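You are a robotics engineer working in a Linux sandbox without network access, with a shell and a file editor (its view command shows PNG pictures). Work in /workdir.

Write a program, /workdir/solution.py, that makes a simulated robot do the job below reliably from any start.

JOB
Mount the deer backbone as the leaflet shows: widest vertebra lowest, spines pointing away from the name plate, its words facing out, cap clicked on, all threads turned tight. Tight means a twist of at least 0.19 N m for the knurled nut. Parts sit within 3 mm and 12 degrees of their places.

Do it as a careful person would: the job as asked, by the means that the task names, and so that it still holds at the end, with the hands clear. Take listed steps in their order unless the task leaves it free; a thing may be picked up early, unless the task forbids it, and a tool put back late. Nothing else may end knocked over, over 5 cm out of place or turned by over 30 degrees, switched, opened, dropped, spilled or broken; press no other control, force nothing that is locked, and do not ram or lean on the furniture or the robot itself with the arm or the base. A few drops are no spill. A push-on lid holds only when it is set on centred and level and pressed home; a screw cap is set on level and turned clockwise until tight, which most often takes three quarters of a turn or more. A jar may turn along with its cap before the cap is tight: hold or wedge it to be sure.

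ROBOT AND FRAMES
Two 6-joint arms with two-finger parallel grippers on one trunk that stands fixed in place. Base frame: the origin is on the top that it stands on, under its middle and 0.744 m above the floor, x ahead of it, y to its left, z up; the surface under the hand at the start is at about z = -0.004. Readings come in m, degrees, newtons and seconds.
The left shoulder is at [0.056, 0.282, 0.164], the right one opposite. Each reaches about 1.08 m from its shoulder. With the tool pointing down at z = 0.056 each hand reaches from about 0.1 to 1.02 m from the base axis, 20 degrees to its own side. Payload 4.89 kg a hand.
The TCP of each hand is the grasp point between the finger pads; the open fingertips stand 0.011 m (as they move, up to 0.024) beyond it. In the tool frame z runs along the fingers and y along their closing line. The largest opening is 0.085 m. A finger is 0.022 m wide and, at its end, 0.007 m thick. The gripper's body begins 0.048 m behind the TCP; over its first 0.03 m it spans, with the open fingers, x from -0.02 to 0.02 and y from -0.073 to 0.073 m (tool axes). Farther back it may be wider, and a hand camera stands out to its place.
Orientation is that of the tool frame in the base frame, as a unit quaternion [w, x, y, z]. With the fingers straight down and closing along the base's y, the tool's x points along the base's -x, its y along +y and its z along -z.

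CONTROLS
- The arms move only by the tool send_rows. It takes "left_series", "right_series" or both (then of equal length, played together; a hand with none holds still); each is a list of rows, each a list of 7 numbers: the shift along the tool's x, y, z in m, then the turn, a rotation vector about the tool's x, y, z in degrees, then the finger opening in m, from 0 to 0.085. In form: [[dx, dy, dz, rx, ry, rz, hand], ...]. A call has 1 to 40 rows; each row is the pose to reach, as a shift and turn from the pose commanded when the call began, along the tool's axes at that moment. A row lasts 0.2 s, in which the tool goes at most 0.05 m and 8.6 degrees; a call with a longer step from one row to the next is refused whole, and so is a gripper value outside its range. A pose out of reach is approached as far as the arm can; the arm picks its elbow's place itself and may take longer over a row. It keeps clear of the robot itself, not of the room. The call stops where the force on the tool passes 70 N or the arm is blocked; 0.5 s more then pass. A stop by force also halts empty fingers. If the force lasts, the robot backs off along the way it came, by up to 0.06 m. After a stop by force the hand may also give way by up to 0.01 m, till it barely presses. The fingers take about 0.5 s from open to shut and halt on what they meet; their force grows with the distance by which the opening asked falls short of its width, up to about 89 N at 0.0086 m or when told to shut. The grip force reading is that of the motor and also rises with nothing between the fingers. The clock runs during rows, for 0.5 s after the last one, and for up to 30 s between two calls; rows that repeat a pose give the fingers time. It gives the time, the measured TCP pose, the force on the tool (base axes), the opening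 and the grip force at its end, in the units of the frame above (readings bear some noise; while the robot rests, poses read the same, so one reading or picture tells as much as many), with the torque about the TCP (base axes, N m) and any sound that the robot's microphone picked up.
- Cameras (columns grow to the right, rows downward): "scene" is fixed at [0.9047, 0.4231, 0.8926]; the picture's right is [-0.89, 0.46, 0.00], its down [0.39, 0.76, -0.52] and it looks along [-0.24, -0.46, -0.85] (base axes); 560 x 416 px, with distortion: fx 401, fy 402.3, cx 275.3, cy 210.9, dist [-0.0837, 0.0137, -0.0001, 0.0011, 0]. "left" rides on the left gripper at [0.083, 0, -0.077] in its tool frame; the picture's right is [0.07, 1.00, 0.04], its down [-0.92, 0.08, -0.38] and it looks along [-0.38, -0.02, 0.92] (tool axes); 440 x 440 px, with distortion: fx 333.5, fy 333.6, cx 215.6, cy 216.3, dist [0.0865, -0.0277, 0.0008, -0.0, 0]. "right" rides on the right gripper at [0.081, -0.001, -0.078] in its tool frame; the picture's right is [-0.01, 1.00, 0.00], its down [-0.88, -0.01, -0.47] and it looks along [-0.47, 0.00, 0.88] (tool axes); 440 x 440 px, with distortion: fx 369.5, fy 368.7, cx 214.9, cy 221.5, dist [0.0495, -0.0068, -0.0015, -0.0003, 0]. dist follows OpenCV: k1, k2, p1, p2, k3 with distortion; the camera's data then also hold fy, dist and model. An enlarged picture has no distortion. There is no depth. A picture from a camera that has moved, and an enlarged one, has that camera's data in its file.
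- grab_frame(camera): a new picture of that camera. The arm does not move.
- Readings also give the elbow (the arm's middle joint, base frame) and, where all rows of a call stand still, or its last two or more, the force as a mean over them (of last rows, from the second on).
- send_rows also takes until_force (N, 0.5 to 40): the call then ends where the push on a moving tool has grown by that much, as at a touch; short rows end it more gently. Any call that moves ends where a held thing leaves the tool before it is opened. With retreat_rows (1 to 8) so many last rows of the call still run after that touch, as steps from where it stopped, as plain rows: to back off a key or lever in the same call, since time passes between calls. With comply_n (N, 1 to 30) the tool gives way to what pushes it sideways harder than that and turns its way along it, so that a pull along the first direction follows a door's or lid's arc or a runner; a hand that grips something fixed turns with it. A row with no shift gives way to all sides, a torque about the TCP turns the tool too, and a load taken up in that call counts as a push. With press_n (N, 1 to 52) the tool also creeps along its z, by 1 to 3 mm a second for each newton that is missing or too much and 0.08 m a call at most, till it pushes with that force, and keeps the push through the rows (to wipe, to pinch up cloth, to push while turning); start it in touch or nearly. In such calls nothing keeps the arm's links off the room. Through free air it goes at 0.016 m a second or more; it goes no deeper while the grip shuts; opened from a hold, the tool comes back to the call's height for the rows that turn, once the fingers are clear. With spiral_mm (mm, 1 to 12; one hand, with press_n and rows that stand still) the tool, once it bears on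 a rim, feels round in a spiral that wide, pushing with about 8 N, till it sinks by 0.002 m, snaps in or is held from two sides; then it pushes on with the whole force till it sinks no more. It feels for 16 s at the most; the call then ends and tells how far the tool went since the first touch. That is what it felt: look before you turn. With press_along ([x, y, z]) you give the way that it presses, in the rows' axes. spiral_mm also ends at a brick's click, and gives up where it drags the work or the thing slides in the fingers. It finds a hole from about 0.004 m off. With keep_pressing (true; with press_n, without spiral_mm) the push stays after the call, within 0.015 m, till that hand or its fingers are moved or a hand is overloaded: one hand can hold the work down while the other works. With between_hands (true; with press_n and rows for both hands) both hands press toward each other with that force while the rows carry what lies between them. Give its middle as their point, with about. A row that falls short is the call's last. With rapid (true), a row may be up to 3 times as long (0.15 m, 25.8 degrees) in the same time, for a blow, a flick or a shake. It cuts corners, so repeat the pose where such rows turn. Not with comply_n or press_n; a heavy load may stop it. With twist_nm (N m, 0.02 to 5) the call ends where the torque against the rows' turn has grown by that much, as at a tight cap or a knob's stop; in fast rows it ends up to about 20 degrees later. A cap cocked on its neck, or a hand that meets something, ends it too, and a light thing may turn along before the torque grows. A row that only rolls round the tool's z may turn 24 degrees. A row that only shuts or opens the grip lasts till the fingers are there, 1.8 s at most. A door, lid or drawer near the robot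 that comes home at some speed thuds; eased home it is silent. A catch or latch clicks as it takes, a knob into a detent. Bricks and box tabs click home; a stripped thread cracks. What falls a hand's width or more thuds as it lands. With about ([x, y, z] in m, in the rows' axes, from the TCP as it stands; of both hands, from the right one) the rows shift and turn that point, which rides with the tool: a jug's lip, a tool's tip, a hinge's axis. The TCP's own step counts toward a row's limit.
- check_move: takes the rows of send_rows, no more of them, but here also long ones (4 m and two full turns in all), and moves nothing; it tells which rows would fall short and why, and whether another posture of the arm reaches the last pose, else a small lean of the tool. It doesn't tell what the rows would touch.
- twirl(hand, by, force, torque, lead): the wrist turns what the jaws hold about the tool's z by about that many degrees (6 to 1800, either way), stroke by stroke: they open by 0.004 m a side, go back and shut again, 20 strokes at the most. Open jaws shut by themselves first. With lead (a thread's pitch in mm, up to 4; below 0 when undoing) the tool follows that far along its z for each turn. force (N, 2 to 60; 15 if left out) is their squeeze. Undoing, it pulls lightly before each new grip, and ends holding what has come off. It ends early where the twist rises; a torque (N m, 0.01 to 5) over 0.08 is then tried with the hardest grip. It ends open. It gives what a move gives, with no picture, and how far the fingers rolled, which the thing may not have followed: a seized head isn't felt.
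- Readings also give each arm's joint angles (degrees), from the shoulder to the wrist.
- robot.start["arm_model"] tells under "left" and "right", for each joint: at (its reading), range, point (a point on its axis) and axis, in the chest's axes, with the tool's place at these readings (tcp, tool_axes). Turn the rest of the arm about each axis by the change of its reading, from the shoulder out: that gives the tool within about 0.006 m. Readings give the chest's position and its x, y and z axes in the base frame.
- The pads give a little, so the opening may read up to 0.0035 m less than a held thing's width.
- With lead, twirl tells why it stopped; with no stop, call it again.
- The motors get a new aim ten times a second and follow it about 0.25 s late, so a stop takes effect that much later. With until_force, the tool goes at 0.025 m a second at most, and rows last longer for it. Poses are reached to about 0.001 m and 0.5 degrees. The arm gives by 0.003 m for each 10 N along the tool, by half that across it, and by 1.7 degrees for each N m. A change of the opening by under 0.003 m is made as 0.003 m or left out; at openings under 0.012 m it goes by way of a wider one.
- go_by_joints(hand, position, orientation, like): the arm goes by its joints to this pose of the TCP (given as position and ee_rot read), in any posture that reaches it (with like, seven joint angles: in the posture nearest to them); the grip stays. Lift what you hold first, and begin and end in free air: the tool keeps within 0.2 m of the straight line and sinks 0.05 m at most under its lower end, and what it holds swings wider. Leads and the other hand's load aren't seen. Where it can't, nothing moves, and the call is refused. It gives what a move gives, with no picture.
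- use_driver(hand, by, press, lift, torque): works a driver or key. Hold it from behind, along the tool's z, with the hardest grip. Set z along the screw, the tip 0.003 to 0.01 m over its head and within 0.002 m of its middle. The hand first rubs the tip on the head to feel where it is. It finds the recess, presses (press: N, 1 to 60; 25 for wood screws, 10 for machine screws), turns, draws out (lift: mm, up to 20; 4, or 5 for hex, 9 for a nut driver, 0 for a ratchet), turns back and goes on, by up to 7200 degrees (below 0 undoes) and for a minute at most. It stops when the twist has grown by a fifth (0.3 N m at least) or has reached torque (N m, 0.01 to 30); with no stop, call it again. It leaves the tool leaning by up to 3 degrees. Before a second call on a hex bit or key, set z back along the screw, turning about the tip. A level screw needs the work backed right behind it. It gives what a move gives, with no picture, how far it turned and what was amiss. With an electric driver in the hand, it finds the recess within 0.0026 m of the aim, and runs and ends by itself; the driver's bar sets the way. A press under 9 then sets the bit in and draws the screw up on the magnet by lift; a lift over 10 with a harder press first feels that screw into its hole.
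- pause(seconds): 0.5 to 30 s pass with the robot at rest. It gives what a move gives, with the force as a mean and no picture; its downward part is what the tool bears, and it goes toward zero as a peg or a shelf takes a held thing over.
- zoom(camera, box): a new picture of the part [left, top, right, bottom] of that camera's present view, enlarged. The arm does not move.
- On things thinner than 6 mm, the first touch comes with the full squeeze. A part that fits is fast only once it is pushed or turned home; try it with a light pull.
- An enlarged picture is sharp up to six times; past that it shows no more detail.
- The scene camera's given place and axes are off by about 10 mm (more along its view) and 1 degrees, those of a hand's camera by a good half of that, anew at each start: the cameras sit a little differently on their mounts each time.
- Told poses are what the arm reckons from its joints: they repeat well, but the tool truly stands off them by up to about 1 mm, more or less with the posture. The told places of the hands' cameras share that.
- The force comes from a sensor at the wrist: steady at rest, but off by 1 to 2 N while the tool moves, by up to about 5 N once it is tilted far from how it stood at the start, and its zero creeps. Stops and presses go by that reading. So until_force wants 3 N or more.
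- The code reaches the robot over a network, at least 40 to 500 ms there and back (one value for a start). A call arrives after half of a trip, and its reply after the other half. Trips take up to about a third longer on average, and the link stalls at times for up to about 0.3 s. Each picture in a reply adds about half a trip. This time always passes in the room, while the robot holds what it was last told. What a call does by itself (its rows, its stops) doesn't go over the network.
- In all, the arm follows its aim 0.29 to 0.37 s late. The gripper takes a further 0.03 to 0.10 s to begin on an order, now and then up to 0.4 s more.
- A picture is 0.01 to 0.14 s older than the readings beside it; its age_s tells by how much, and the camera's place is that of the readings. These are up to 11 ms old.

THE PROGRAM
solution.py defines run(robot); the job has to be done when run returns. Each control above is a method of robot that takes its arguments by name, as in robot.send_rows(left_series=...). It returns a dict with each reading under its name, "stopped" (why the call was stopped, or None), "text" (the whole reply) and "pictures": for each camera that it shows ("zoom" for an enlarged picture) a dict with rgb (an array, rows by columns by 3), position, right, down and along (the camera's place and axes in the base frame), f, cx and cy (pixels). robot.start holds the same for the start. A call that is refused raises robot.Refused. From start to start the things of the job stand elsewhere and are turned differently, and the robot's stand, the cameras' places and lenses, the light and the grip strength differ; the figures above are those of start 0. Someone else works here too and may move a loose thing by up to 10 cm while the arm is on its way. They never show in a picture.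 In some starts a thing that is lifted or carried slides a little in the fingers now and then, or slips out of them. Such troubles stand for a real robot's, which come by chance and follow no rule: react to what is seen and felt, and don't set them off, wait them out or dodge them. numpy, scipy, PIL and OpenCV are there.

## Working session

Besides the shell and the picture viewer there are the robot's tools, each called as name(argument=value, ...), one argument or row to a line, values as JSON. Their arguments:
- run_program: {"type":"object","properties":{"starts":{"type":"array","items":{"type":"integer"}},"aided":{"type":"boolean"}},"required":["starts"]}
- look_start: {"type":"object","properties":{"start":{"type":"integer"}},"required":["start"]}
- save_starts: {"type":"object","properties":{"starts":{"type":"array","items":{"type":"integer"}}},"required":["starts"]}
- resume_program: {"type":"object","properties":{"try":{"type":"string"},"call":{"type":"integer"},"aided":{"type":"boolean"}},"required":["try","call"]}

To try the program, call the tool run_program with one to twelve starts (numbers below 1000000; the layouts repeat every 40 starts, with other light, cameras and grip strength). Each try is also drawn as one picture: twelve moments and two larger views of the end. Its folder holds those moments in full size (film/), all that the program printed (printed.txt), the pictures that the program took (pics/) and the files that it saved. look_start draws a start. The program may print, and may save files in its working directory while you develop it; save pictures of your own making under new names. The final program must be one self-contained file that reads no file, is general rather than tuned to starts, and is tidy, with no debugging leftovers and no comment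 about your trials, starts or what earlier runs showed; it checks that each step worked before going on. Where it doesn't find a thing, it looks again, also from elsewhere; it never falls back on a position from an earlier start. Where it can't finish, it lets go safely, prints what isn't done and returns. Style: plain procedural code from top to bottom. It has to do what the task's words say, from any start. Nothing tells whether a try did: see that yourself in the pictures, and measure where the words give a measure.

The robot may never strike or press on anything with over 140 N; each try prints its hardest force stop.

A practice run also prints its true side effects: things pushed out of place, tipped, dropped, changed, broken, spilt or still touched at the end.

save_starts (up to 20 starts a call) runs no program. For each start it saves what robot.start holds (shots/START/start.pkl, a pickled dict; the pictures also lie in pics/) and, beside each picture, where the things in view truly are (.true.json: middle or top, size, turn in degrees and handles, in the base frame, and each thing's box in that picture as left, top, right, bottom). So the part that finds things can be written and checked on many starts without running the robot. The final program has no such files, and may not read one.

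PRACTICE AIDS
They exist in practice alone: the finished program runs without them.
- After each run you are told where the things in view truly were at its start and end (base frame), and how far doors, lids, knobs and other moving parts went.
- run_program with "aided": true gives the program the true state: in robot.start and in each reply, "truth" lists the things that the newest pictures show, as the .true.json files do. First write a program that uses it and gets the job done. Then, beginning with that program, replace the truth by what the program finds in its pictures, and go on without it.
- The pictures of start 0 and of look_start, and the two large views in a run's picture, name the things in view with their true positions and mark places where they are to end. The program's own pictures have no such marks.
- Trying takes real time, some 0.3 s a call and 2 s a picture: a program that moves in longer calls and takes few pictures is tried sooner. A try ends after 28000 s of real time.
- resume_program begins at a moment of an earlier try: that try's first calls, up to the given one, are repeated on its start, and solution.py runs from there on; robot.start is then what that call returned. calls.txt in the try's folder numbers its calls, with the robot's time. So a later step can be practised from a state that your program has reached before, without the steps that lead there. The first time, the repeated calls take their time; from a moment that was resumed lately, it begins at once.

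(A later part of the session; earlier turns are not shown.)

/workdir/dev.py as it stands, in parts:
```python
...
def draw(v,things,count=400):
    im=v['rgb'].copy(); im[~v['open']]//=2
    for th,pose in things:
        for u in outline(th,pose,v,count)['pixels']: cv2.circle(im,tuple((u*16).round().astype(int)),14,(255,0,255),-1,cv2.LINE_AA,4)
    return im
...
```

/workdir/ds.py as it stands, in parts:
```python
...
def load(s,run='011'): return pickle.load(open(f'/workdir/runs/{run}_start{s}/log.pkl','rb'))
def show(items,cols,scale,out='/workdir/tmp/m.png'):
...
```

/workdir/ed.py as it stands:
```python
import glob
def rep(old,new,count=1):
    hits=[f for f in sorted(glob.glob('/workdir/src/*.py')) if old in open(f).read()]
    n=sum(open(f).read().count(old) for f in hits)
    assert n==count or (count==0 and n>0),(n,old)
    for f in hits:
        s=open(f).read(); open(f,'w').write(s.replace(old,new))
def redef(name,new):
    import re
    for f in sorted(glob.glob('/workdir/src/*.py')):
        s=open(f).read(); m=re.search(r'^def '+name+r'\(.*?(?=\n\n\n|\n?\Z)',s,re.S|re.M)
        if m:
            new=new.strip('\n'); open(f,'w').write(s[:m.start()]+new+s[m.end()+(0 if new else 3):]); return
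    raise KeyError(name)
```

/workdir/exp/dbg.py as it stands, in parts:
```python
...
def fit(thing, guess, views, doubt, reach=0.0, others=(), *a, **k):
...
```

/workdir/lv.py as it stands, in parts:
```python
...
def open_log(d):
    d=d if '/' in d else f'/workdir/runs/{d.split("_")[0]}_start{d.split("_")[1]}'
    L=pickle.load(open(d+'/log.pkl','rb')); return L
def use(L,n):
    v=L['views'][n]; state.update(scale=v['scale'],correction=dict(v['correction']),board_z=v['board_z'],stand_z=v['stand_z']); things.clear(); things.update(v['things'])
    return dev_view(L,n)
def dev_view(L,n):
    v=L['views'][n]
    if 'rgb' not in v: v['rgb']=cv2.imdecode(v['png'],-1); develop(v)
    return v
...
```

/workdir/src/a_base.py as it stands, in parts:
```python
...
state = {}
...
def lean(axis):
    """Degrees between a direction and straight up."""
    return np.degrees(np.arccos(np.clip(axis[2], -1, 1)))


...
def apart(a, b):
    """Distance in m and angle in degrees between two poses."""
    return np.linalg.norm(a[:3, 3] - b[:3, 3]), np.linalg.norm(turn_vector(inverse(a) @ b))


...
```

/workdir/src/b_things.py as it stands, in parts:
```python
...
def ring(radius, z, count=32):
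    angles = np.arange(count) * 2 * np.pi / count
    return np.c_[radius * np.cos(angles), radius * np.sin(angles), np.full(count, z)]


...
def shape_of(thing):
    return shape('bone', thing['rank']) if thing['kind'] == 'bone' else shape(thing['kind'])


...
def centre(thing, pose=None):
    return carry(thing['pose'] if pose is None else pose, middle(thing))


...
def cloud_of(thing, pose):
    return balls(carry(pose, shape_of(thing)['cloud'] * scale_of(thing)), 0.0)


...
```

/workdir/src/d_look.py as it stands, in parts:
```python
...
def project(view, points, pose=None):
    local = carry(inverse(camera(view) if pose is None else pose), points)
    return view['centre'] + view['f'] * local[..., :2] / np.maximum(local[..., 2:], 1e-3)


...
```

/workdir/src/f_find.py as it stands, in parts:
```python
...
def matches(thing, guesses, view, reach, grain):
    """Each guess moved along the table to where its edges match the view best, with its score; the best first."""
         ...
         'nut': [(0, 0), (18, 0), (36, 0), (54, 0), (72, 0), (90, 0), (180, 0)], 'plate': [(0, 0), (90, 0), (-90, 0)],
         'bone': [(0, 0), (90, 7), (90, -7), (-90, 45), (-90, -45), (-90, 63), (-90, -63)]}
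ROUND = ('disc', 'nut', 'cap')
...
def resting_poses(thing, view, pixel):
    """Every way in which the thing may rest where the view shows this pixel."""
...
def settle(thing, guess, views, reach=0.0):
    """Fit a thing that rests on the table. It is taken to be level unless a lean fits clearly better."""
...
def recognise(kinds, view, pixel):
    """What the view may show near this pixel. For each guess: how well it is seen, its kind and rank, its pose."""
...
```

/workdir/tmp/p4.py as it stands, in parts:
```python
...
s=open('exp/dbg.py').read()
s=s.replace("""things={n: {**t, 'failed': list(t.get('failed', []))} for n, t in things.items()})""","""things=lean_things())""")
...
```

View /workdir/tmp/m.png

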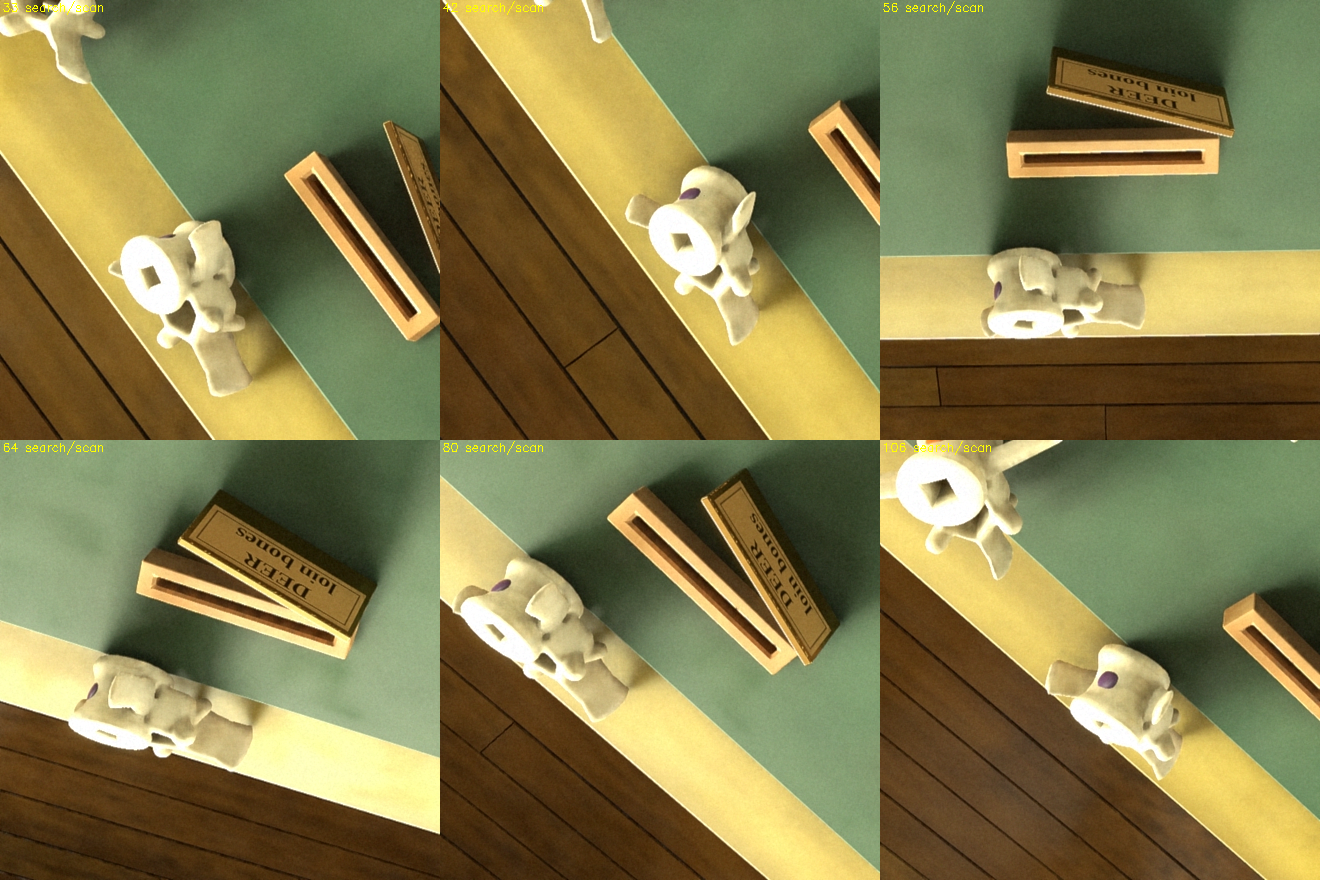

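```bash
cd /workdir && PYTHONPATH=. python - <<'E'
from ed import *
rep("""(-90, 63), (-90, -63)]}""","""(-90, 63), (-90, -63),
                  *ring(20, 0, 6)[:, :2], *ring(38, 0, 12)[:, :2]]}""")
E
grep -n "def ring" -A4 src/b_things.py; cat > tmp/bel3.py <<'E'
exec(open('/workdir/lv.py').read().split("if __name__")[0])
import time
L=open_log('023_22')
for n in [32,33,34,41,42,43,56,58,59,64,67,74,78,80,90,91,92,99,104,106,107]:
    v=use(L,n); t=time.time()
    F=recognise(['bone'],v,np.array([220,220.])); s,m,p=max(F,key=lambda e:e[0])
    print(n,round(s,2),m['rank'],(centre(m,p)*1000).round(),p[:3,2].round(2),round(lean(p[:3,2])),np.round([f[0] for f in F],2),round(time.time()-t,1))
E
OMP_NUM_THREADS=1 python tmp/bel3.py
```

```text
14:def ring(radius, z, count=32):
15-    angles = np.arange(count) * 2 * np.pi / count
16-    return np.c_[radius * np.cos(angles), radius * np.sin(angles), np.full(count, z)]
17-
18-
32 0.11 3 [681.   4.  13.] [0.56 0.08 0.82] 35 [0.11] 1.5
33 0.26 2 [622.   8.  30.] [-1.   -0.02 -0.03] 92 [0.23 0.1  0.19 0.26 0.23 0.19 0.17] 2.1
34 0.25 5 [678.   8.  20.] [-0.96  0.28  0.08] 86 [0.22 0.17 0.21 0.17 0.2  0.18 0.25] 2.0
41 0.2 3 [669.  -3.  32.] [0.99 0.15 0.01] 89 [0.2] 1.5
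42 0.24 3 [669. -12.  25.] [ 0.16 -0.99  0.03] 88 [0.22 0.15 0.21 0.13 0.24 0.21 0.18] 2.1
43 0.2 3 [683.   5.   9.] [0.38 0.07 0.92] 23 [0.2] 1.4
56 0.14 5 [595.  22.  24.] [ 0.58 -0.26  0.77] 39 [0.14] 1.4
58 0.31 5 [681.   4.  13.] [0.53 0.11 0.84] 33 [0.31 0.15 0.15 0.16 0.2  0.26 0.29] 2.0
59 0.32 5 [680.   4.  14.] [0.54 0.1  0.84] 33 [0.31 0.14 0.15 0.14 0.18 0.21 0.32] 2.1
64 0.29 5 [594.  21.  25.] [ 0.65 -0.05  0.76] 41 [0.29 0.25 0.26 0.23 0.23 0.27 0.29] 1.9
67 0.18 5 [606.  29.  22.] [0.59 0.11 0.8 ] 37 [0.18] 1.3
74 0.29 5 [682.   5.  13.] [0.54 0.09 0.84] 33 [0.29 0.13 0.19 0.21 0.22 0.19 0.16] 2.0
78 0.15 5 [594.  17.  27.] [ 0.55 -0.06  0.83] 34 [0.15] 1.3
80 0.19 5 [598.  12.  29.] [ 0.64 -0.01  0.76] 40 [0.19] 1.3
90 0.15 5 [592.   7.  32.] [0.63 0.01 0.78] 39 [0.15] 1.3
91 0.14 5 [613.   4.  20.] [0.65 0.1  0.76] 41 [0.14] 1.2
92 0.2 5 [618.   7.  16.] [0.72 0.02 0.7 ] 46 [0.2] 1.3
99 0.16 5 [610.  11.  17.] [ 0.59 -0.    0.81] 36 [0.16] 1.2
104 0.15 5 [610.   4.  21.] [0.65 0.11 0.75] 41 [0.15] 1.3
106 0.28 4 [686.   7.   9.] [0.62 0.11 0.78] 39 [0.28 0.15 0.14 0.18 0.17 0.28 0.27] 1.8
107 0.29 5 [685.   7.   9.] [0.62 0.11 0.78] 39 [0.26 0.1  0.17 0.14 0.14 0.21 0.29] 1.8
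```

```bash
cd /workdir && sed -n 1,50p src/d_look.py; cat > tmp/bel4.py <<'E'
exec(open('/workdir/lv.py').read().split("if __name__")[0])
L=open_log('023_22'); ns=[32,33,34,41,42,43,56,58,59,64,67,74,78,80,90,91,92,99,104,106,107]
v=use(L,59); s,b,p=max(recognise(['bone'],v,np.array([220,220.])),key=lambda e:e[0])
V=[dev_view(L,n) for n in ns]
for r in (0.005,0,0): p,s=fit(b,p,V,(0.005,0.005,0.005,9,9,8),r)
print(s.round(2),p.round(3),state['scale']); pickle.dump(p,open('/workdir/tmp/bel4.pkl','wb'))
print([round(settle(b,p,[v])[1][0],2) for v in V])
show([(str(n),draw(dev_view(L,n),[(b,p)],300)) for n in (33,42,56,64,80,106)],3,1)
E
OMP_NUM_THREADS=1 python tmp/bel4.py
```

```text
# ---------------------------------------------------------------- taking pictures

def told_camera(picture):
    axes = np.column_stack([picture['right'], picture['down'], picture['along']])
    return frame(Rotation.from_matrix(axes).as_matrix(), picture['position'])


def camera(view):
    return view['told'] @ state['correction'][view['hand']]


def camera_now(hand):
    return tool(hand) @ state['mount'][hand] @ state['correction'][hand]


def project(view, points, pose=None):
    local = carry(inverse(camera(view) if pose is None else pose), points)
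    return view['centre'] + view['f'] * local[..., :2] / np.maximum(local[..., 2:], 1e-3)


def take(hand, point=None, radius=None):
    """An undistorted picture of a ball round the point, or of all that the hand's camera sees."""
    lens = state['lens'][hand]
    rows, columns = lens['rgb'].shape[:2]
    box = [0, 0, columns, rows]
    if point is not None:
        local = carry(inverse(camera_now(hand)), point)
        ray = local[:2] / local[2]
        pixel = np.array([lens['cx'], lens['cy']]) + lens['f'] * ray * (1 + lens['dist'][0] * ray @ ray)
        half = np.clip(lens['f'] * radius / local[2], rows / 12, rows / 2)
        pixel = np.clip(pixel, half, [columns - half, rows - half])
        box = [int(round(value)) for value in (*(pixel - half), *(pixel + half))]
    picture = call('zoom', camera=hand, box=box)['pictures']['zoom']
    return develop({'hand': hand, 'rgb': np.asarray(picture['rgb'], np.uint8), 'f': picture['f'],
                    'told': told_camera(picture), 'centre': np.array([picture['cx'], picture['cy']]),
                    'tool': tool(hand), 'gap': opening(hand)})


def develop(view):
    """Add the picture's tones, with its colours stressed, and the mask of what the gripper leaves open."""
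    rgb = view['rgb'].astype(np.float32)
    view['tones'] = 255 * (rgb / 255) ** 0.75 @ np.float32([[0.4, 1.0, 0.4], [0.5, -1.0, 0.4], [0.3, 0, -0.8]])
    mask = np.ones(rgb.shape[:2], np.uint8)
    for box in hand_boxes(min(view['gap'], WIDE_OPEN))[[0, 1, 2, 4, 5, 6]]:
        corners = project(view, carry(view['tool'], box_corners([box])))
        cv2.fillConvexPoly(mask, cv2.convexHull(np.clip(corners, -9999, 9999).astype(np.int32)), 0)
    view['open'], view['cache'] = mask > 0, {}
    return view


[0.34 0.32 0.32 0.39 0.37 0.37 0.31 0.35 0.33 0.3  0.34 0.32 0.32 0.33 0.43 0.46 0.45 0.31 0.3  0.31 0.28] [[ 0.83  0.19  0.53  0.67]
 [-0.28  0.95  0.1  -0.01]
 [-0.48 -0.23  0.84  0.01]
 [ 0.    0.    0.    1.  ]] 1.0161910499346145
[np.float64(0.34), np.float64(0.36), np.float64(0.32), np.float64(0.41), np.float64(0.36), np.float64(0.35), np.float64(0.38), np.float64(0.32), np.float64(0.33), np.float64(0.33), np.float64(0.34), np.float64(0.33), np.float64(0.34), np.float64(0.34), np.float64(0.48), np.float64(0.46), np.float64(0.5), np.float64(0.32), np.float64(0.31), np.float64(0.31), np.float64(0.32)]
```

View /workdir/tmp/m.png

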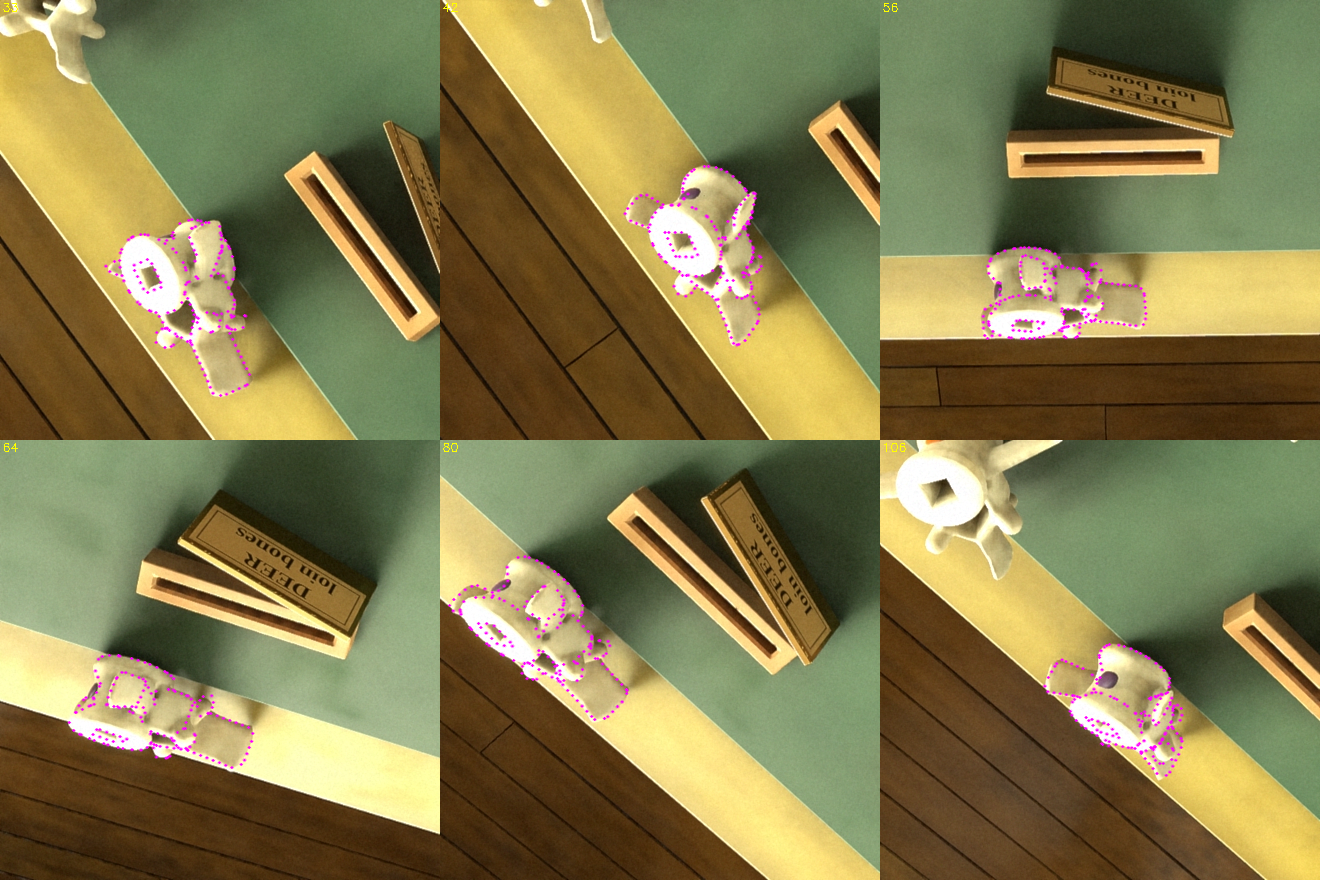

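```bash
cd /workdir && sed -n 51,75p src/d_look.py; cat > tmp/bel5.py <<'E'
exec(open('/workdir/lv.py').read().split("if __name__")[0])
L=open_log('023_22'); p0=pickle.load(open('/workdir/tmp/bel4.pkl','rb')); b={'kind':'bone','rank':5}; out=[]
for n in [32,33,34,41,42,43,56,58,59,64,67,74,78,80,90,91,92,99,104,106,107]:
    v=use(L,n); M=matches(b,resting_poses(b,v,np.array([220,220.])),v,0.04,2.2*shape_of(b)['grain'])
    good=[k for k,(s,p) in enumerate(M) if apart(p,p0)[1]<20 and np.linalg.norm(project(v,centre(b,p))-project(v,centre(b,p0)))<12]
    t=matches(b,[p0],v,0.005,2.2*shape_of(b)['grain'])[0][0]
    out.append(f"{n}:{project(v,centre(b,p0)).round()} top {M[0][0]:.2f} true {t:.2f} rank {good[:2]} {M[good[0]][0] if good else 0:.2f}")
print('\n'.join(out))
def colour(v,b,p):
    px=project(v,cloud_of(b,p)[:,:3]*0.7+0.3*centre(b,p)); px=np.clip(px,0,439).astype(int); return np.median(v['rgb'][px[:,1],px[:,0]],0)
print([colour(dev_view(L,n),b,p0).tolist() for n in (33,56,64,106)])
import glob
for d in sorted(glob.glob('/workdir/runs/02*/log.pkl')):
    L=pickle.load(open(d,'rb')); C=[]
    for f in L['fits']:
        if f['by']=='pick_up' and f['thing']['kind']=='bone' and f['support'].min()>0.5:
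            for n in f['views']: C.append(colour(use(L,n),f['thing'],f['pose']))
    if C: C=np.array(C); print(d.split('/')[3],'r',C[:,0].min(),'g/r',(C[:,1]/C[:,0]).min().round(2),(C[:,1]/C[:,0]).max().round(2),'b/r',(C[:,2]/C[:,0]).min().round(2),(C[:,2]/C[:,0]).max().round(2))
E
OMP_NUM_THREADS=1 python tmp/bel5.py
```

```text
def vivid(view):
    """The view with its colours stressed still more: the black cap may be just as dark as the green board."""
    if 'vivid' not in view['cache']:
        view['cache']['vivid'] = dict(view, tones=view['tones'] * np.float32([1, 5, 2]), cache={})
    return view['cache']['vivid']


def viewpoint(hand, point, distance, slant, azimuth, tilt):
    """The tool pose that puts the camera at this distance from the point, this many degrees off straight above it."""
    attitude = hand_down((0, 0, 0), azimuth, tilt)
    eye = point + carry(turn(EZ, azimuth) @ turn(EY, slant), distance * EZ)
    return shift(*(eye - (attitude @ state['mount'][hand] @ state['correction'][hand])[:3, 3])) @ attitude


def look(hand, point, radius, distance, slants=(0, 15, 30), azimuths=range(0, 360, 20)):
    """Bring the camera over the point and take a picture; None if the arm cannot get there."""
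    for slant, tilt in itertools.product(slants, (22, 12)):
        poses = [viewpoint(hand, point, distance, slant, azimuth, tilt - slant) for azimuth in azimuths]
        poses.sort(key=lambda pose: effort(hand, pose) + abs(wrist_roll(hand, pose)) / 90)
        if travel(hand, poses, 0.012):
            return take(hand, point if radius else None, radius)
    return None


32:[237. 205.] top 0.33 true 0.37 rank [0, 1] 0.33
33:[198. 310.] top 0.35 true 0.39 rank [3, 4] 0.33
34:[277. 279.] top 0.36 true 0.41 rank [0, 1] 0.36
41:[253. 310.] top 0.39 true 0.39 rank [0, 2] 0.39
42:[278. 259.] top 0.33 true 0.40 rank [0, 1] 0.33
43:[244. 212.] top 0.33 true 0.37 rank [0, 1] 0.33
56:[188. 297.] top 0.40 true 0.33 rank [] 0.00
58:[216. 201.] top 0.31 true 0.30 rank [0, 3] 0.31
59:[144. 210.] top 0.31 true 0.29 rank [0, 3] 0.31
64:[168. 279.] top 0.37 true 0.38 rank [15] 0.31
67:[213. 204.] top 0.32 true 0.31 rank [4, 6] 0.30
74:[198. 211.] top 0.31 true 0.27 rank [0, 1] 0.31
78:[113. 287.] top 0.39 true 0.33 rank [15] 0.34
80:[117. 205.] top 0.39 true 0.34 rank [65, 202] 0.27
90:[195. 345.] top 0.37 true 0.36 rank [] 0.00
91:[225. 229.] top 0.35 true 0.30 rank [6, 8] 0.30
92:[161. 209.] top 0.34 true 0.29 rank [5, 13] 0.30
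99:[243. 214.] top 0.40 true 0.31 rank [20, 31] 0.30
104:[125. 324.] top 0.34 true 0.36 rank [1, 5] 0.34
106:[259. 278.] top 0.35 true 0.33 rank [0, 1] 0.35
107:[206. 223.] top 0.33 true 0.33 rank [0, 9] 0.33
[[219.5, 202.5, 145.0], [201.0, 186.5, 131.0], [211.5, 194.0, 137.0], [212.0, 196.0, 140.0]]
020_start49 r 105.0 g/r 0.95 1.01 b/r 0.73 0.82
020_start50 r 110.0 g/r 0.87 0.91 b/r 0.69 0.76
020_start84 r 152.0 g/r 0.89 0.93 b/r 0.79 0.85
020_start91 r 160.5 g/r 0.9 0.93 b/r 0.71 0.76
021_start1 r 159.5 g/r 0.91 0.92 b/r 0.86 0.87
021_start10 r 144.0 g/r 0.94 0.96 b/r 0.71 0.8
021_start4 r 123.0 g/r 0.93 0.96 b/r 0.75 0.82
021_start6 r 119.0 g/r 0.94 0.99 b/r 0.71 0.8
022_start2 r 129.5 g/r 0.89 1.05 b/r 0.66 0.88
022_start4 r 166.0 g/r 0.95 0.96 b/r 0.79 0.82
022_start6 r 144.5 g/r 0.95 0.97 b/r 0.74 0.77
022_start9 r 139.0 g/r 0.95 1.01 b/r 0.82 0.93
023_start20 r 129.5 g/r 0.98 1.01 b/r 0.83 0.88
023_start21 r 145.0 g/r 0.96 0.99 b/r 0.85 0.9
023_start23 r 191.5 g/r 0.94 1.0 b/r 0.74 0.96
023_start24 r 118.0 g/r 0.89 0.99 b/r 0.73 0.87
```

```bash
cd /workdir && wc -l src/*.py && cat src/f_find.py
```

```text
   103 src/a_base.py
   194 src/b_things.py
   368 src/c_arm.py
    74 src/d_look.py
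   175 src/e_fit.py
   226 src/f_find.py
   228 src/g_survey.py
   211 src/h_plan.py
    92 src/i_leaflet.py
   433 src/j_work.py
  2104 total
# ---------------------------------------------------------------- finding things in pictures

def on_level(view, pixels, z):
    """Where the rays through these pixels meet the level z."""
    lens = camera(view)
    rays = np.insert((pixels - view['centre']) / view['f'], 2, 1, -1) @ lens[:3, :3].T
    return lens[:3, 3] + rays * (z - lens[2, 3]) / np.minimum(rays[..., 2:], -0.05)


def matches(thing, guesses, view, reach, grain):
    """Each guess moved along the table to where its edges match the view best, with its score; the best first."""
    found = []
    for guess in guesses:
        edge = outline(thing, guess, view, count=130)
        pixels, score = best_shift(vivid(view) if thing['kind'] == 'cap' else view, edge, reach, grain)
        point = centre(thing, guess)
        move = on_level(view, project(view, point) + pixels, point[2]) - point
        found.append((score * np.sqrt(edge['in_view']), shift(*move) @ guess))
    return sorted(found, key=lambda entry: -entry[0])


def patch(view, mask):
    """The view reduced to the outline of the mask's largest patch."""
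    mask = cv2.morphologyEx((mask & view['open']).astype(np.uint8), cv2.MORPH_CLOSE, np.ones((3, 3)))
    mask = cv2.morphologyEx(ndimage.binary_fill_holes(mask).astype(np.uint8), cv2.MORPH_OPEN, np.ones((7, 7)))
    labels, _ = ndimage.label(mask)
    mask = labels == 1 + np.bincount(labels.ravel(), minlength=2)[1:].argmax()
    return dict(view, tones=np.dstack([np.float32(60) * mask] * 3), mask=mask, cache={})


def green_patch(view):
    red, green, blue = cv2.GaussianBlur(view['rgb'].astype(np.float32), (0, 0), 0.8).transpose(2, 0, 1)
    return patch(view, (green > red) & (green > 0.54 * (red + blue)) & (green < 170))


def white_patch(view):
    pale = view['rgb'].min(2)
    return patch(view, pale > 0.7 * np.percentile(pale, 98))


def find_board(views):
    """The board's pose, from the green in the views; None if it isn't there."""
    views = [green_patch(view) for view in views]
    points = np.vstack([on_level(view, np.argwhere(view['mask'])[::5, ::-1], state['board_z']) for view in views])
    if len(points) < 500:
        return None
    (x, y), (width, depth), yaw = cv2.minAreaRect(points[:, :2].astype(np.float32))
    pose = upright([x, y, state['board_z']], yaw if width > depth else yaw + 90)
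    for reach, scale_doubt in ((0.08, 0), (0.02, 0.02), (0, 0.01)):
        pose, support = fit(things['board'], pose, views, (0.05, 0.05, 0, 0, 0, 3), reach, scale_doubt=scale_doubt)
    state['scale'] = np.clip(state['scale'], 0.94, 1.06)
    return pose if support.max() > 0.4 else None


def find_leaflet(views, near=None):
    """The leaflet's pose, from the white in the views; None if it isn't there. It faces the board from the robot's side."""
    leaflet, board, views = things['leaflet'], things['board']['pose'], [white_patch(view) for view in views]
    if near is None:
        near = board @ turn(EZ, 180 * (board[0, 1] > 0)) @ shift(y=size(things['board'])[1] / 2 + 0.06)
    near = upright([*near[:2, 3], state['board_z'] - BOARD_THICKNESS], heading(near[:3, 0]))
    guesses = [near @ shift(x, y) @ turn(EZ, yaw)
               for x in np.arange(-0.2, 0.21, 0.04) for y in (-0.04, 0, 0.04) for yaw in range(-16, 17, 4)]
    found = [fit(leaflet, pose, views, (0.03, 0.03, 0, 0, 0, 5), 0.03)
             for view in views for _, pose in matches(leaflet, guesses, view, 0.03, 7 * MM)[:3]]
    pose, support = max(found, key=lambda entry: entry[1].sum())
    return pose if support.max() > 0.5 else None


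def unexplained(view, but):
    """The mask of what the view shows besides the robot and the known things, but for those named."""
    mask, back = view['open'].astype(np.uint8), inverse(camera(view))
    for *point, radius in np.vstack([obstacles(*things)] + [link_cloud(hand, tool(hand)) for hand in HANDS]):
        if carry(back, point)[2] > radius:
            pixel, reach = project(view, point).astype(int), int(radius * pixels_per_metre(view, point))
            cv2.circle(mask, pixel, reach, 0, cv2.FILLED)
    for thing in placed(*but):
        for solid in shape_of(thing)['solids']:
            corners = project(view, carry(thing['pose'], solid * scale_of(thing)))
            cv2.fillConvexPoly(mask, cv2.convexHull(np.clip(corners, -9999, 9999).astype(np.int32)), 0)
    return ndimage.minimum_filter(mask, 9, mode='constant') > 0


def spots(view, mask):
    """Pixels at which the view shows something small on or near the board, the most striking first."""
    blur = 6 * MM * pixels_per_metre(view, on_level(view, view['centre'], state['board_z']))
    dx, dy = gradients(vivid(view)['tones'], 1.0)
    weights = mask / np.sqrt((dx * dx + dy * dy).sum(2) + 25)
    xx, xy, yy = (cv2.GaussianBlur((a * b).sum(2) * weights, (0, 0), blur) for a, b in ((dx, dx), (dx, dy), (dy, dy)))
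    corners = (xx + yy) / 2 - np.hypot((xx - yy) / 2, xy)
    peaks = mask & (corners == ndimage.maximum_filter(corners, int(4 * blur))) & (corners > 2.5 * np.median(corners[mask]))
    pixels = np.argwhere(peaks)[:, ::-1]
    beyond = np.maximum(beyond_board(on_level(view, pixels, state['board_z'])) + 0.01, 0)
    order = np.argsort(-corners[peaks] / (1 + beyond / 0.03))
    return pixels[order][beyond[order] < 0.14]


# The ways in which each kind may rest: turned about its x and then about its y by so many degrees.
RESTS = {'stand': [(0, 0)], 'holder': [(0, 0)], 'disc': [(0, 0), (20, 0)], 'cap': [(90, 0), (70, 0), (110, 0), (0, 0)],
         'nut': [(0, 0), (18, 0), (36, 0), (54, 0), (72, 0), (90, 0), (180, 0)], 'plate': [(0, 0), (90, 0), (-90, 0)],
         'bone': [(0, 0), (90, 7), (90, -7), (-90, 45), (-90, -45), (-90, 63), (-90, -63),
                  *ring(20, 0, 6)[:, :2], *ring(38, 0, 12)[:, :2]]}
ROUND = ('disc', 'nut', 'cap')
SEEN = 0.5
RECOGNISED = {'stand': 0.35, 'bone': 0.45, 'disc': 0.6, 'nut': 0.5, 'cap': 0.5, 'plate': 0.5, 'holder': 0.62}


def resting_poses(thing, view, pixel):
    """Every way in which the thing may rest where the view shows this pixel."""
    kind, poses = thing['kind'], []
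    step = {'stand': 4, 'holder': 6, 'plate': 6, 'bone': 10, 'cap': 15}.get(kind, 30)
    for about_x, about_y in RESTS[kind]:
        rest = turn(EY, about_y) @ turn(EX, about_x) @ shift(*-middle(thing))
        rise = -cloud_of(thing, rest)[:, 2].min()
        point = on_level(view, pixel, state['board_z'] + min(rise, 0.03))
        point[2] = ground(point) + rise + 0.005 * (kind == 'disc')
        poses += [upright(point, yaw) @ rest for yaw in range(0, 360 if about_x % 180 or kind not in ROUND else 1, step)]
    return poses


def neighbours(thing, point):
    """The things that may hide this one at this point, with their poses."""
    return [(other, other['pose']) for other in placed('leaflet')
            if other is not thing and np.linalg.norm((centre(other) - point)[:2]) < 0.06 + max(size(other)[:2]) / 2]


def legibility(view, pose):
    """How well the plate's face at this pose shows its two lines of words, from -1 to 1."""
    if unit(camera(view)[:3, 3] - pose[:3, 3]) @ pose[:3, 1] > -0.2:
        return -1.0
    x, z = np.meshgrid(np.arange(-24, 24, 0.25), np.arange(11.5, 27, 0.25))
    pixels = project(view, carry(pose, np.dstack([x, np.full_like(x, -1.5), z]) * MM * state['scale']))
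    face = cv2.remap(view['rgb'], pixels.astype(np.float32), None, cv2.INTER_LINEAR, borderMode=cv2.BORDER_REPLICATE)
    words = (np.abs(x) < 11.4) & (z > 21) | (np.abs(x) < 18) & (np.abs(z - 14.4) < 2.2)
    bands = [(ndimage.gaussian_filter(image, (3, 8)) - ndimage.gaussian_filter(image, 14)).ravel()
             for image in (-np.log(face.sum(2) + 20.0), 1.0 * words)]
    return unit(bands[0]) @ unit(bands[1])


def read_plate(plate, view, pose, support):
    """Which way round the plate is, by its words, and how well it is seen. If it lies and shows none, it is face down."""
    twins = [twin for twin in [pose] + [turned_over(plate, pose, axis) for axis in (EX, EY, EZ)] if twin[2, 2] > -0.7]
    clearness, readable = max(((legibility(view, twin), twin) for twin in twins), key=lambda entry: entry[0])
    if clearness < 0.3 and abs(pose[2, 1]) > 0.9:
        return max(twins, key=lambda twin: twin[2, 1]), 0.85 * support
    return readable, (support + 2 * clearness) / 3


def is_black(view, point):
    column, row = np.clip(project(view, point), 6, np.subtract(view['open'].shape[::-1], 7)).astype(int)
    colour = np.percentile(view['rgb'][row - 6:row + 7, column - 6:column + 7], 30, axis=(0, 1))
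    return colour.max() < 130 and np.ptp(colour) < 0.4 * colour.max() + 4


def settle(thing, guess, views, reach=0.0):
    """Fit a thing that rests on the table. It is taken to be level unless a lean fits clearly better."""
    kind, others = thing['kind'], neighbours(thing, centre(thing, guess))
    if kind == 'plate' and lean(guess[:3, 2]) < 45:
        others.append((things['holder'], guess))
    if kind == 'stand':
        others += riders(guess)
    rise, tip = (0.001, 0) if kind in ('stand', 'holder') else (0.002, 2) if kind == 'plate' else (0.005, 9)
    pose, support = fit(thing, guess, views, (0.01, 0.01, rise, tip, tip, 8), reach, others)
    up, point = max(np.vstack([pose[:3, :3].T, -pose[:3, :3].T]), key=lambda axis: axis[2]), centre(thing, pose)
    if tip and lean(up) < 14:
        level = shift(*point) @ turn(unit(cross(up, EZ)), lean(up)) @ shift(*-point) @ pose
        level, level_support = fit(thing, level, views, (0.003, 0.003, rise, 0, 0, 8), 0.0, others)
        if lean(up) < 3 or is_flat_plate(thing, pose) or level_support.mean() > support.mean() - 0.03:
            pose, support = level, level_support
    faint_edges = kind == 'nut' and is_upside_down(thing, pose) or kind == 'bone' and abs(pose[2, 2]) < 0.5
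    return pose, support + faint_edges * np.minimum(0.35 * support, 0.12)


def either_way_up(part, views):
    """Fit a part as it is thought to lie, or turned over if the last view, a slanting one, shows that clearly better."""
    fits = [settle(part, part['pose'], views, 0.004)]
    if part['kind'] in ('bone', 'nut'):
        fits.append(settle(part, turned_over(part, fits[0][0]), views, 0.004))
    return fits[-1] if fits[-1][1][-1] > fits[0][1][-1] + 0.02 else fits[0]


def is_upside_down(thing, pose):
    return pose[2, 1] > 0.9 if thing['kind'] == 'plate' else lean(pose[:3, 2]) > 130


def is_flat_plate(thing, pose):
    return thing['kind'] == 'plate' and abs(pose[2, 1]) > 0.995


def is_askew(pose):
    return 5 < lean(pose[:3, 2]) % 90 < 85


def best_fit(thing, guesses, view, reach, tries):
    """Fit the thing from the likeliest of the guesses: how well it is seen, and its pose."""
    found, ranked = [], [guess for _, guess in matches(thing, guesses, view, reach, 2.2 * shape_of(thing)['grain'])]
    level = [number for number, guess in enumerate(ranked) if not is_askew(guess)]
    for number in {*range(tries), *level[:1]}:
        pose, support = settle(thing, ranked[number], [view], 0.003)
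        support -= 0.03 * is_askew(pose)
        if thing['kind'] == 'plate':
            pose, support = read_plate(thing, view, pose, support)
        if thing['kind'] == 'cap' and not is_black(view, centre(thing, pose)):
            support /= 2
        in_view = outline(thing, pose, view, others=neighbours(thing, centre(thing, pose)))['in_view']
        found.append((support[0] * min(1, 1.5 * in_view), pose))
    return max(found, key=lambda entry: entry[0])


def recognise(kinds, view, pixel):
    """What the view may show near this pixel. For each guess: how well it is seen, its kind and rank, its pose."""
    found, missing = [], [thing['rank'] for thing in things.values() if thing['kind'] == 'bone' and thing['pose'] is None]
    for kind in kinds:
        model = {'kind': kind, 'rank': missing[0] if len(missing) == 1 else 3}
        reach = min(0.04, max(size(model)) / 2 + 0.009)
        score, pose = best_fit(model, resting_poses(model, view, pixel), view, reach, 8 if kind in ('plate', 'cap') else 3)
        found.append((score, model, pose))
        if kind == 'bone' and score > 0.2:
            top = pose @ shift(z=size(model)[2])
            leans = [np.eye(4)] + [turn(axis, 9) for axis in ring(1, 0, 8)]
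            for rank in range(6):
                bone = {'kind': kind, 'rank': rank}
                score, pose = best_fit(bone, [top @ tipped @ shift(z=-size(bone)[2]) for tipped in leans], view, 0.004, 2)
                found.append((score, bone, pose))
    return found
```

```bash
cd /workdir && cat src/g_survey.py
```

```text
# ---------------------------------------------------------------- getting to know the place

STACK = [name for number in range(1, 7) for name in (f'vertebra {number}', f'cork disc {number}')][:-1] + ['nut']
PARTS = STACK + ['cap', 'name plate']


def wake_up(robot):
    start = robot.start
    state.clear()
    state.update(robot=robot, read={key: value for key, value in start.items() if key.startswith(HANDS)},
                 board_z=0.005, scale=1.0, load=dict.fromkeys(HANDS), lens={}, mount={}, correction={}, stand_z={},
                 heard='', misses=[])
    state['shoulder'] = {hand: np.add(start['chest position'], start['arm_model'][hand]['point'][0]) for hand in HANDS}
    state['aim'] = {hand: tool(hand) for hand in HANDS}
    state['gap'] = dict.fromkeys(HANDS, WIDE_OPEN)
    for hand in HANDS:
        state['lens'][hand] = start['pictures'].get(hand) or call('grab_frame', camera=hand)['pictures'][hand]
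        state['mount'][hand] = inverse(tool(hand)) @ told_camera(state['lens'][hand])
        state['correction'][hand] = np.eye(4)
    things.clear()
    for name in PARTS + ['stand', 'holder', 'board', 'leaflet']:
        add_thing(name)


def add_thing(name):
    word = name.split()[0]
    things[name] = {'name': name, 'kind': {'vertebra': 'bone', 'cork': 'disc', 'name': 'plate'}.get(word, word),
                    'rank': len(things) // 2, 'pose': None, 'mounted': False, 'failed': [], 'movable': ['leaflet']}
    return things[name]


def lose(thing, last=None):
    """Forget where a thing is, but for its last pose, which tells where to look first."""
    if last is not None or thing['pose'] is not None:
        thing['last'] = thing['pose'] if last is None else last
    for other in things.values():
        if other is thing or other['mounted'] and thing['kind'] == 'stand':
            other['pose'] = None


def note(found, doubt=0.0):
    """Give the places of what was recognised to the things that fit, unless something else is known to be there."""
    news, found = False, [entry for entry in found if entry[0] > RECOGNISED[entry[1]['kind']] + doubt]
    for _, model, pose in sorted(found, key=lambda entry: 0.15 * (entry[1]['kind'] in ROUND) - entry[0]):
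        kind, point = model['kind'], centre(model, pose)
        there = {other['kind'] for other in placed('leaflet') if not other['mounted']
                 and cloud_distance(cloud_of(other, other['pose'])[:, [0, 1, 3, 3]], balls([point * [1, 1, 0]], 0)) < 0.009}
        fitting = [thing for thing in things.values() if thing['kind'] == kind and not thing['mounted']
                   and (thing['rank'] == model['rank'] if kind == 'bone' else thing['pose'] is None)]
        if fitting and there <= {'stand', 'pedestal', {'plate': 'holder', 'holder': 'plate'}.get(kind)}:
            put(fitting[0], pose)
            news = True
            if kind == 'disc' and 'pedestal' not in there:
                add_thing(f'pedestal {len(things)}')['pose'] = upright(pose[:3, 3])
    return news


def put(thing, pose):
    """Note a thing's pose. The stand takes along what is on it; a round thing that leans is rolled till its x is level."""
    if thing['kind'] == 'stand':
        for part, place in riders(pose):
            part['pose'] = place
    elif thing['kind'] in ROUND and 1 < lean(pose[:3, 2]) < 179:
        level = unit(cross(EZ, pose[:3, 2]))
        pose = frame(np.column_stack([level, cross(pose[:3, 2], level), pose[:3, 2]]), pose[:3, 3])
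    thing['pose'] = pose


def riders(stand_pose):
    """The mounted parts, with their poses."""
    return [(part, stand_pose @ seat(part)) for part in things.values() if part['mounted']]


def seat(part):
    """Where a part belongs, in the stand's frame."""
    if part['kind'] == 'plate':
        return shift(0, SLOT_Y * state['scale'], SLOT_FLOOR * state['scale'])
    if part['kind'] == 'cap':
        return shift(z=(ROD_TOP - CAP_LOOSE) * state['scale'])
    return shift(z=COLLAR_TOP * state['scale'] + sum(size(things[name])[2] for name in STACK[:STACK.index(part['name'])]))


def rod_tip():
    return carry(things['stand']['pose'], [0, 0, ROD_TOP * state['scale']])


def overview():
    """Find the board and the leaflet from high above, with the upper arms drawn back."""
    views = []
    for swerve in (15, -15, 45):
        for hand in HANDS:
            swing = SIDE[hand] * heading(wrist_axes(hand, tool(hand)[:3, 3], -EZ)[0])
            place = waiting_pose(hand, swing, 0.4)[:3, 3] + 0.07 * EX
            slide(hand, hand_down(place, SIDE[hand] * (90 - swerve)))
            views.append(take(hand))
        things['board']['pose'] = find_board(views)
        if things['board']['pose'] is not None:
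            things['leaflet']['pose'] = find_leaflet(views)
        if things['leaflet']['pose'] is not None:
            return views
    raise Trouble('the board and the leaflet were not both found')


def scan(view, point, wanted):
    """Enlarge what strikes the eye in this view near the point, and note what it turns out to be.

    Where a closer look has not borne out an earlier find, it takes a clearer match.
    """
    stand, bearers = things['stand'], [{'plate': 'holder', 'disc': 'pedestal'}.get(thing['kind']) for thing in wanted]
    tried, fruitless = [], 0
    while fruitless < 6 and any(thing['pose'] is None for thing in wanted):
        pixels = spots(view, unexplained(view, [thing['name'] for thing in placed() if thing['kind'] in bearers]))
        fresh = [spot for spot in on_level(view, pixels, state['board_z'] + 0.015)
                 if np.linalg.norm(spot - point) < 0.3 and all(np.linalg.norm(spot - other) > 0.012 for other in tried)]
        if not fresh:
            break
        kinds, radius, spot = ['bone', 'disc', 'nut', 'cap', 'plate', 'holder'], 0.075, fresh[0]
        if stand['pose'] is None:
            kinds, radius, spot = ['stand'], 0.11, max(fresh[:30], key=lambda spot: matches(
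                stand, resting_poses(stand, view, project(view, spot)), view, 0.03, 2 * MM)[0][0])
        close = take(view['hand'], spot, radius)
        misses = sum(np.linalg.norm(spot - miss) < 0.05 for miss in state['misses'])
        fruitless += not note(recognise(kinds, close, project(close, spot)), min(0.04 * misses, 0.12))
        tried.append(spot)


def lookouts(wanted):
    """Where to look for these things: point, distance, slants and azimuths of the camera.

    The name plate stands on its edge, so it is known only from the side of its words.
    """
    board, plate, holder = things['board']['pose'], things['name plate'], things['holder']
    thirds = sorted((carry(board, [x, 0, 0]) for x in (0, -0.28, 0.28)), key=lambda point: -point[1])
    lasts = [np.r_[thing['last'][:2, 3], state['board_z']] for thing in wanted if 'last' in thing]
    swerves = np.arange(-30, 31, 15)
    if wanted[-1] is plate and 'last' in plate:
        yield lasts[-1], 0.38, (28, 20), heading(-plate['last'][:3, 1]) + swerves
    for point in lasts + (thirds[1:2] if things['stand']['pose'] is None else []) + thirds:
        yield point, 0.48, (0, 15, 30), range(0, 360, 20)
    for side in (-90, 90):
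        if plate['pose'] is None and holder['pose'] is not None:
            yield centre(holder), 0.38, (28, 20), heading(holder['pose'][:3, 0]) + side + swerves
    for point, azimuth in itertools.product(lasts + thirds, (180, 90, 270, 0)):
        yield point, 0.42, (28, 18), azimuth + swerves


def search(*names):
    """Look for these things, from ever new places, till all are found. Gives the views."""
    wanted, views = [things[name] for name in names], []
    for point, distance, slants, azimuths in lookouts(wanted):
        if all(thing['pose'] is not None for thing in wanted):
            break
        for hand in sorted(HANDS, key=lambda hand: hand not in state['stand_z']):
            state['gap'][hand] = WIDE_OPEN
            view = look(hand, point, None, distance, slants, azimuths)
            if view:
                views.append(view)
                scan(view, point, wanted)
                break
    missing = [thing['name'] for thing in wanted if thing['pose'] is None]
    if missing:
        raise Trouble('not found: ' + ', '.join(missing))
    return views


def calibrate(hand):
    """Look at the stand from all round. That tells where the hand's camera truly sits and, the first time, the scale."""
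    stand, first = things['stand'], not state['stand_z']
    tip, foot, before = rod_tip(), stand['pose'][:3, 3] + 0.02 * EZ, (state['correction'][hand], state['scale'])

    def adjust(views, reach):
        pose, support = fit(stand, stand['pose'], views, (0.01, 0.01, 0.01, 0, 0, 2), reach, riders(stand['pose']), [hand], 0.02 * first)
        put(stand, pose)
        return np.median(support)

    state['gap'][hand] = WIDE_OPEN
    wide, close, support = [], [], 0.0
    for roll, tilts in ((-125, (0, -18, 18)), (-35, (-20, 20, 0)), (55, (0, 18, -18)), (145, (20, -20, 0))):
        azimuth = heading(rolled_pose(hand, tip + 0.05 * EZ, -EZ, roll)[:3, 0])
        if travel(hand, [viewpoint(hand, tip, 0.16, 21 - 0.6 * tilt, azimuth + swerve, tilt)
                         for tilt in tilts for swerve in (0, -20, 20, -40, 40)], 0.015):
            wide += [take(hand), take(hand, foot, 0.09)]
            close.append(take(hand, tip - 0.015 * EZ, 0.03))
    if len(close) >= 3:
        adjust(wide, 0.02)
        adjust(wide, 0.004)
        for azimuth in (60, 180, 300):
            close += filter(None, [look(hand, foot, 0.1, 0.3, (35, 25), range(azimuth - 45, azimuth + 46, 15))])
        adjust(wide + close, 0.006)
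        support = adjust(wide + close, 0.0)
    if support < SEEN:
        state['correction'][hand], state['scale'] = before
        lose(stand)
        raise Trouble('the stand could not be measured')
    state['stand_z'][hand] = stand['pose'][2, 3]
    if first:
        state['board_z'] = things['board']['pose'][2, 3] = stand['pose'][2, 3]


def survey():
    """Find everything. The discs next to the stand are to be used first, while the stack is still low."""
    views = overview()
    for hand in HANDS * 2:
        try:
            views += search('stand')
            calibrate(hand)
            break
        except Trouble as trouble:
            print('Trying again:', trouble)
    else:
        raise Trouble('the stand could not be measured')
    things['board']['pose'] = refit_board(views, 0.02)
    views = [view for view in views + search(*PARTS) if view['hand'] == hand]
    things['board']['pose'] = refit_board(views, 0.01)
    pose = find_leaflet(views, things['leaflet']['pose'])
    things['leaflet']['pose'] = things['leaflet']['home'] = things['leaflet']['pose'] if pose is None else pose
    discs = [thing for thing in placed() if thing['kind'] == 'disc']
    for disc, pose in zip(discs, sorted((disc['pose'] for disc in discs), key=lambda pose: apart(pose, things['stand']['pose'])[0])):
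        disc['pose'] = pose
    state['surveyed'] = True


def refit_board(views, reach):
    board = things['board']
    pose, support = fit(board, board['pose'], [green_patch(view) for view in views], (reach, reach, 0, 0, 0, 100 * reach), reach)
    return pose if support.max() > SEEN else board['pose']
```

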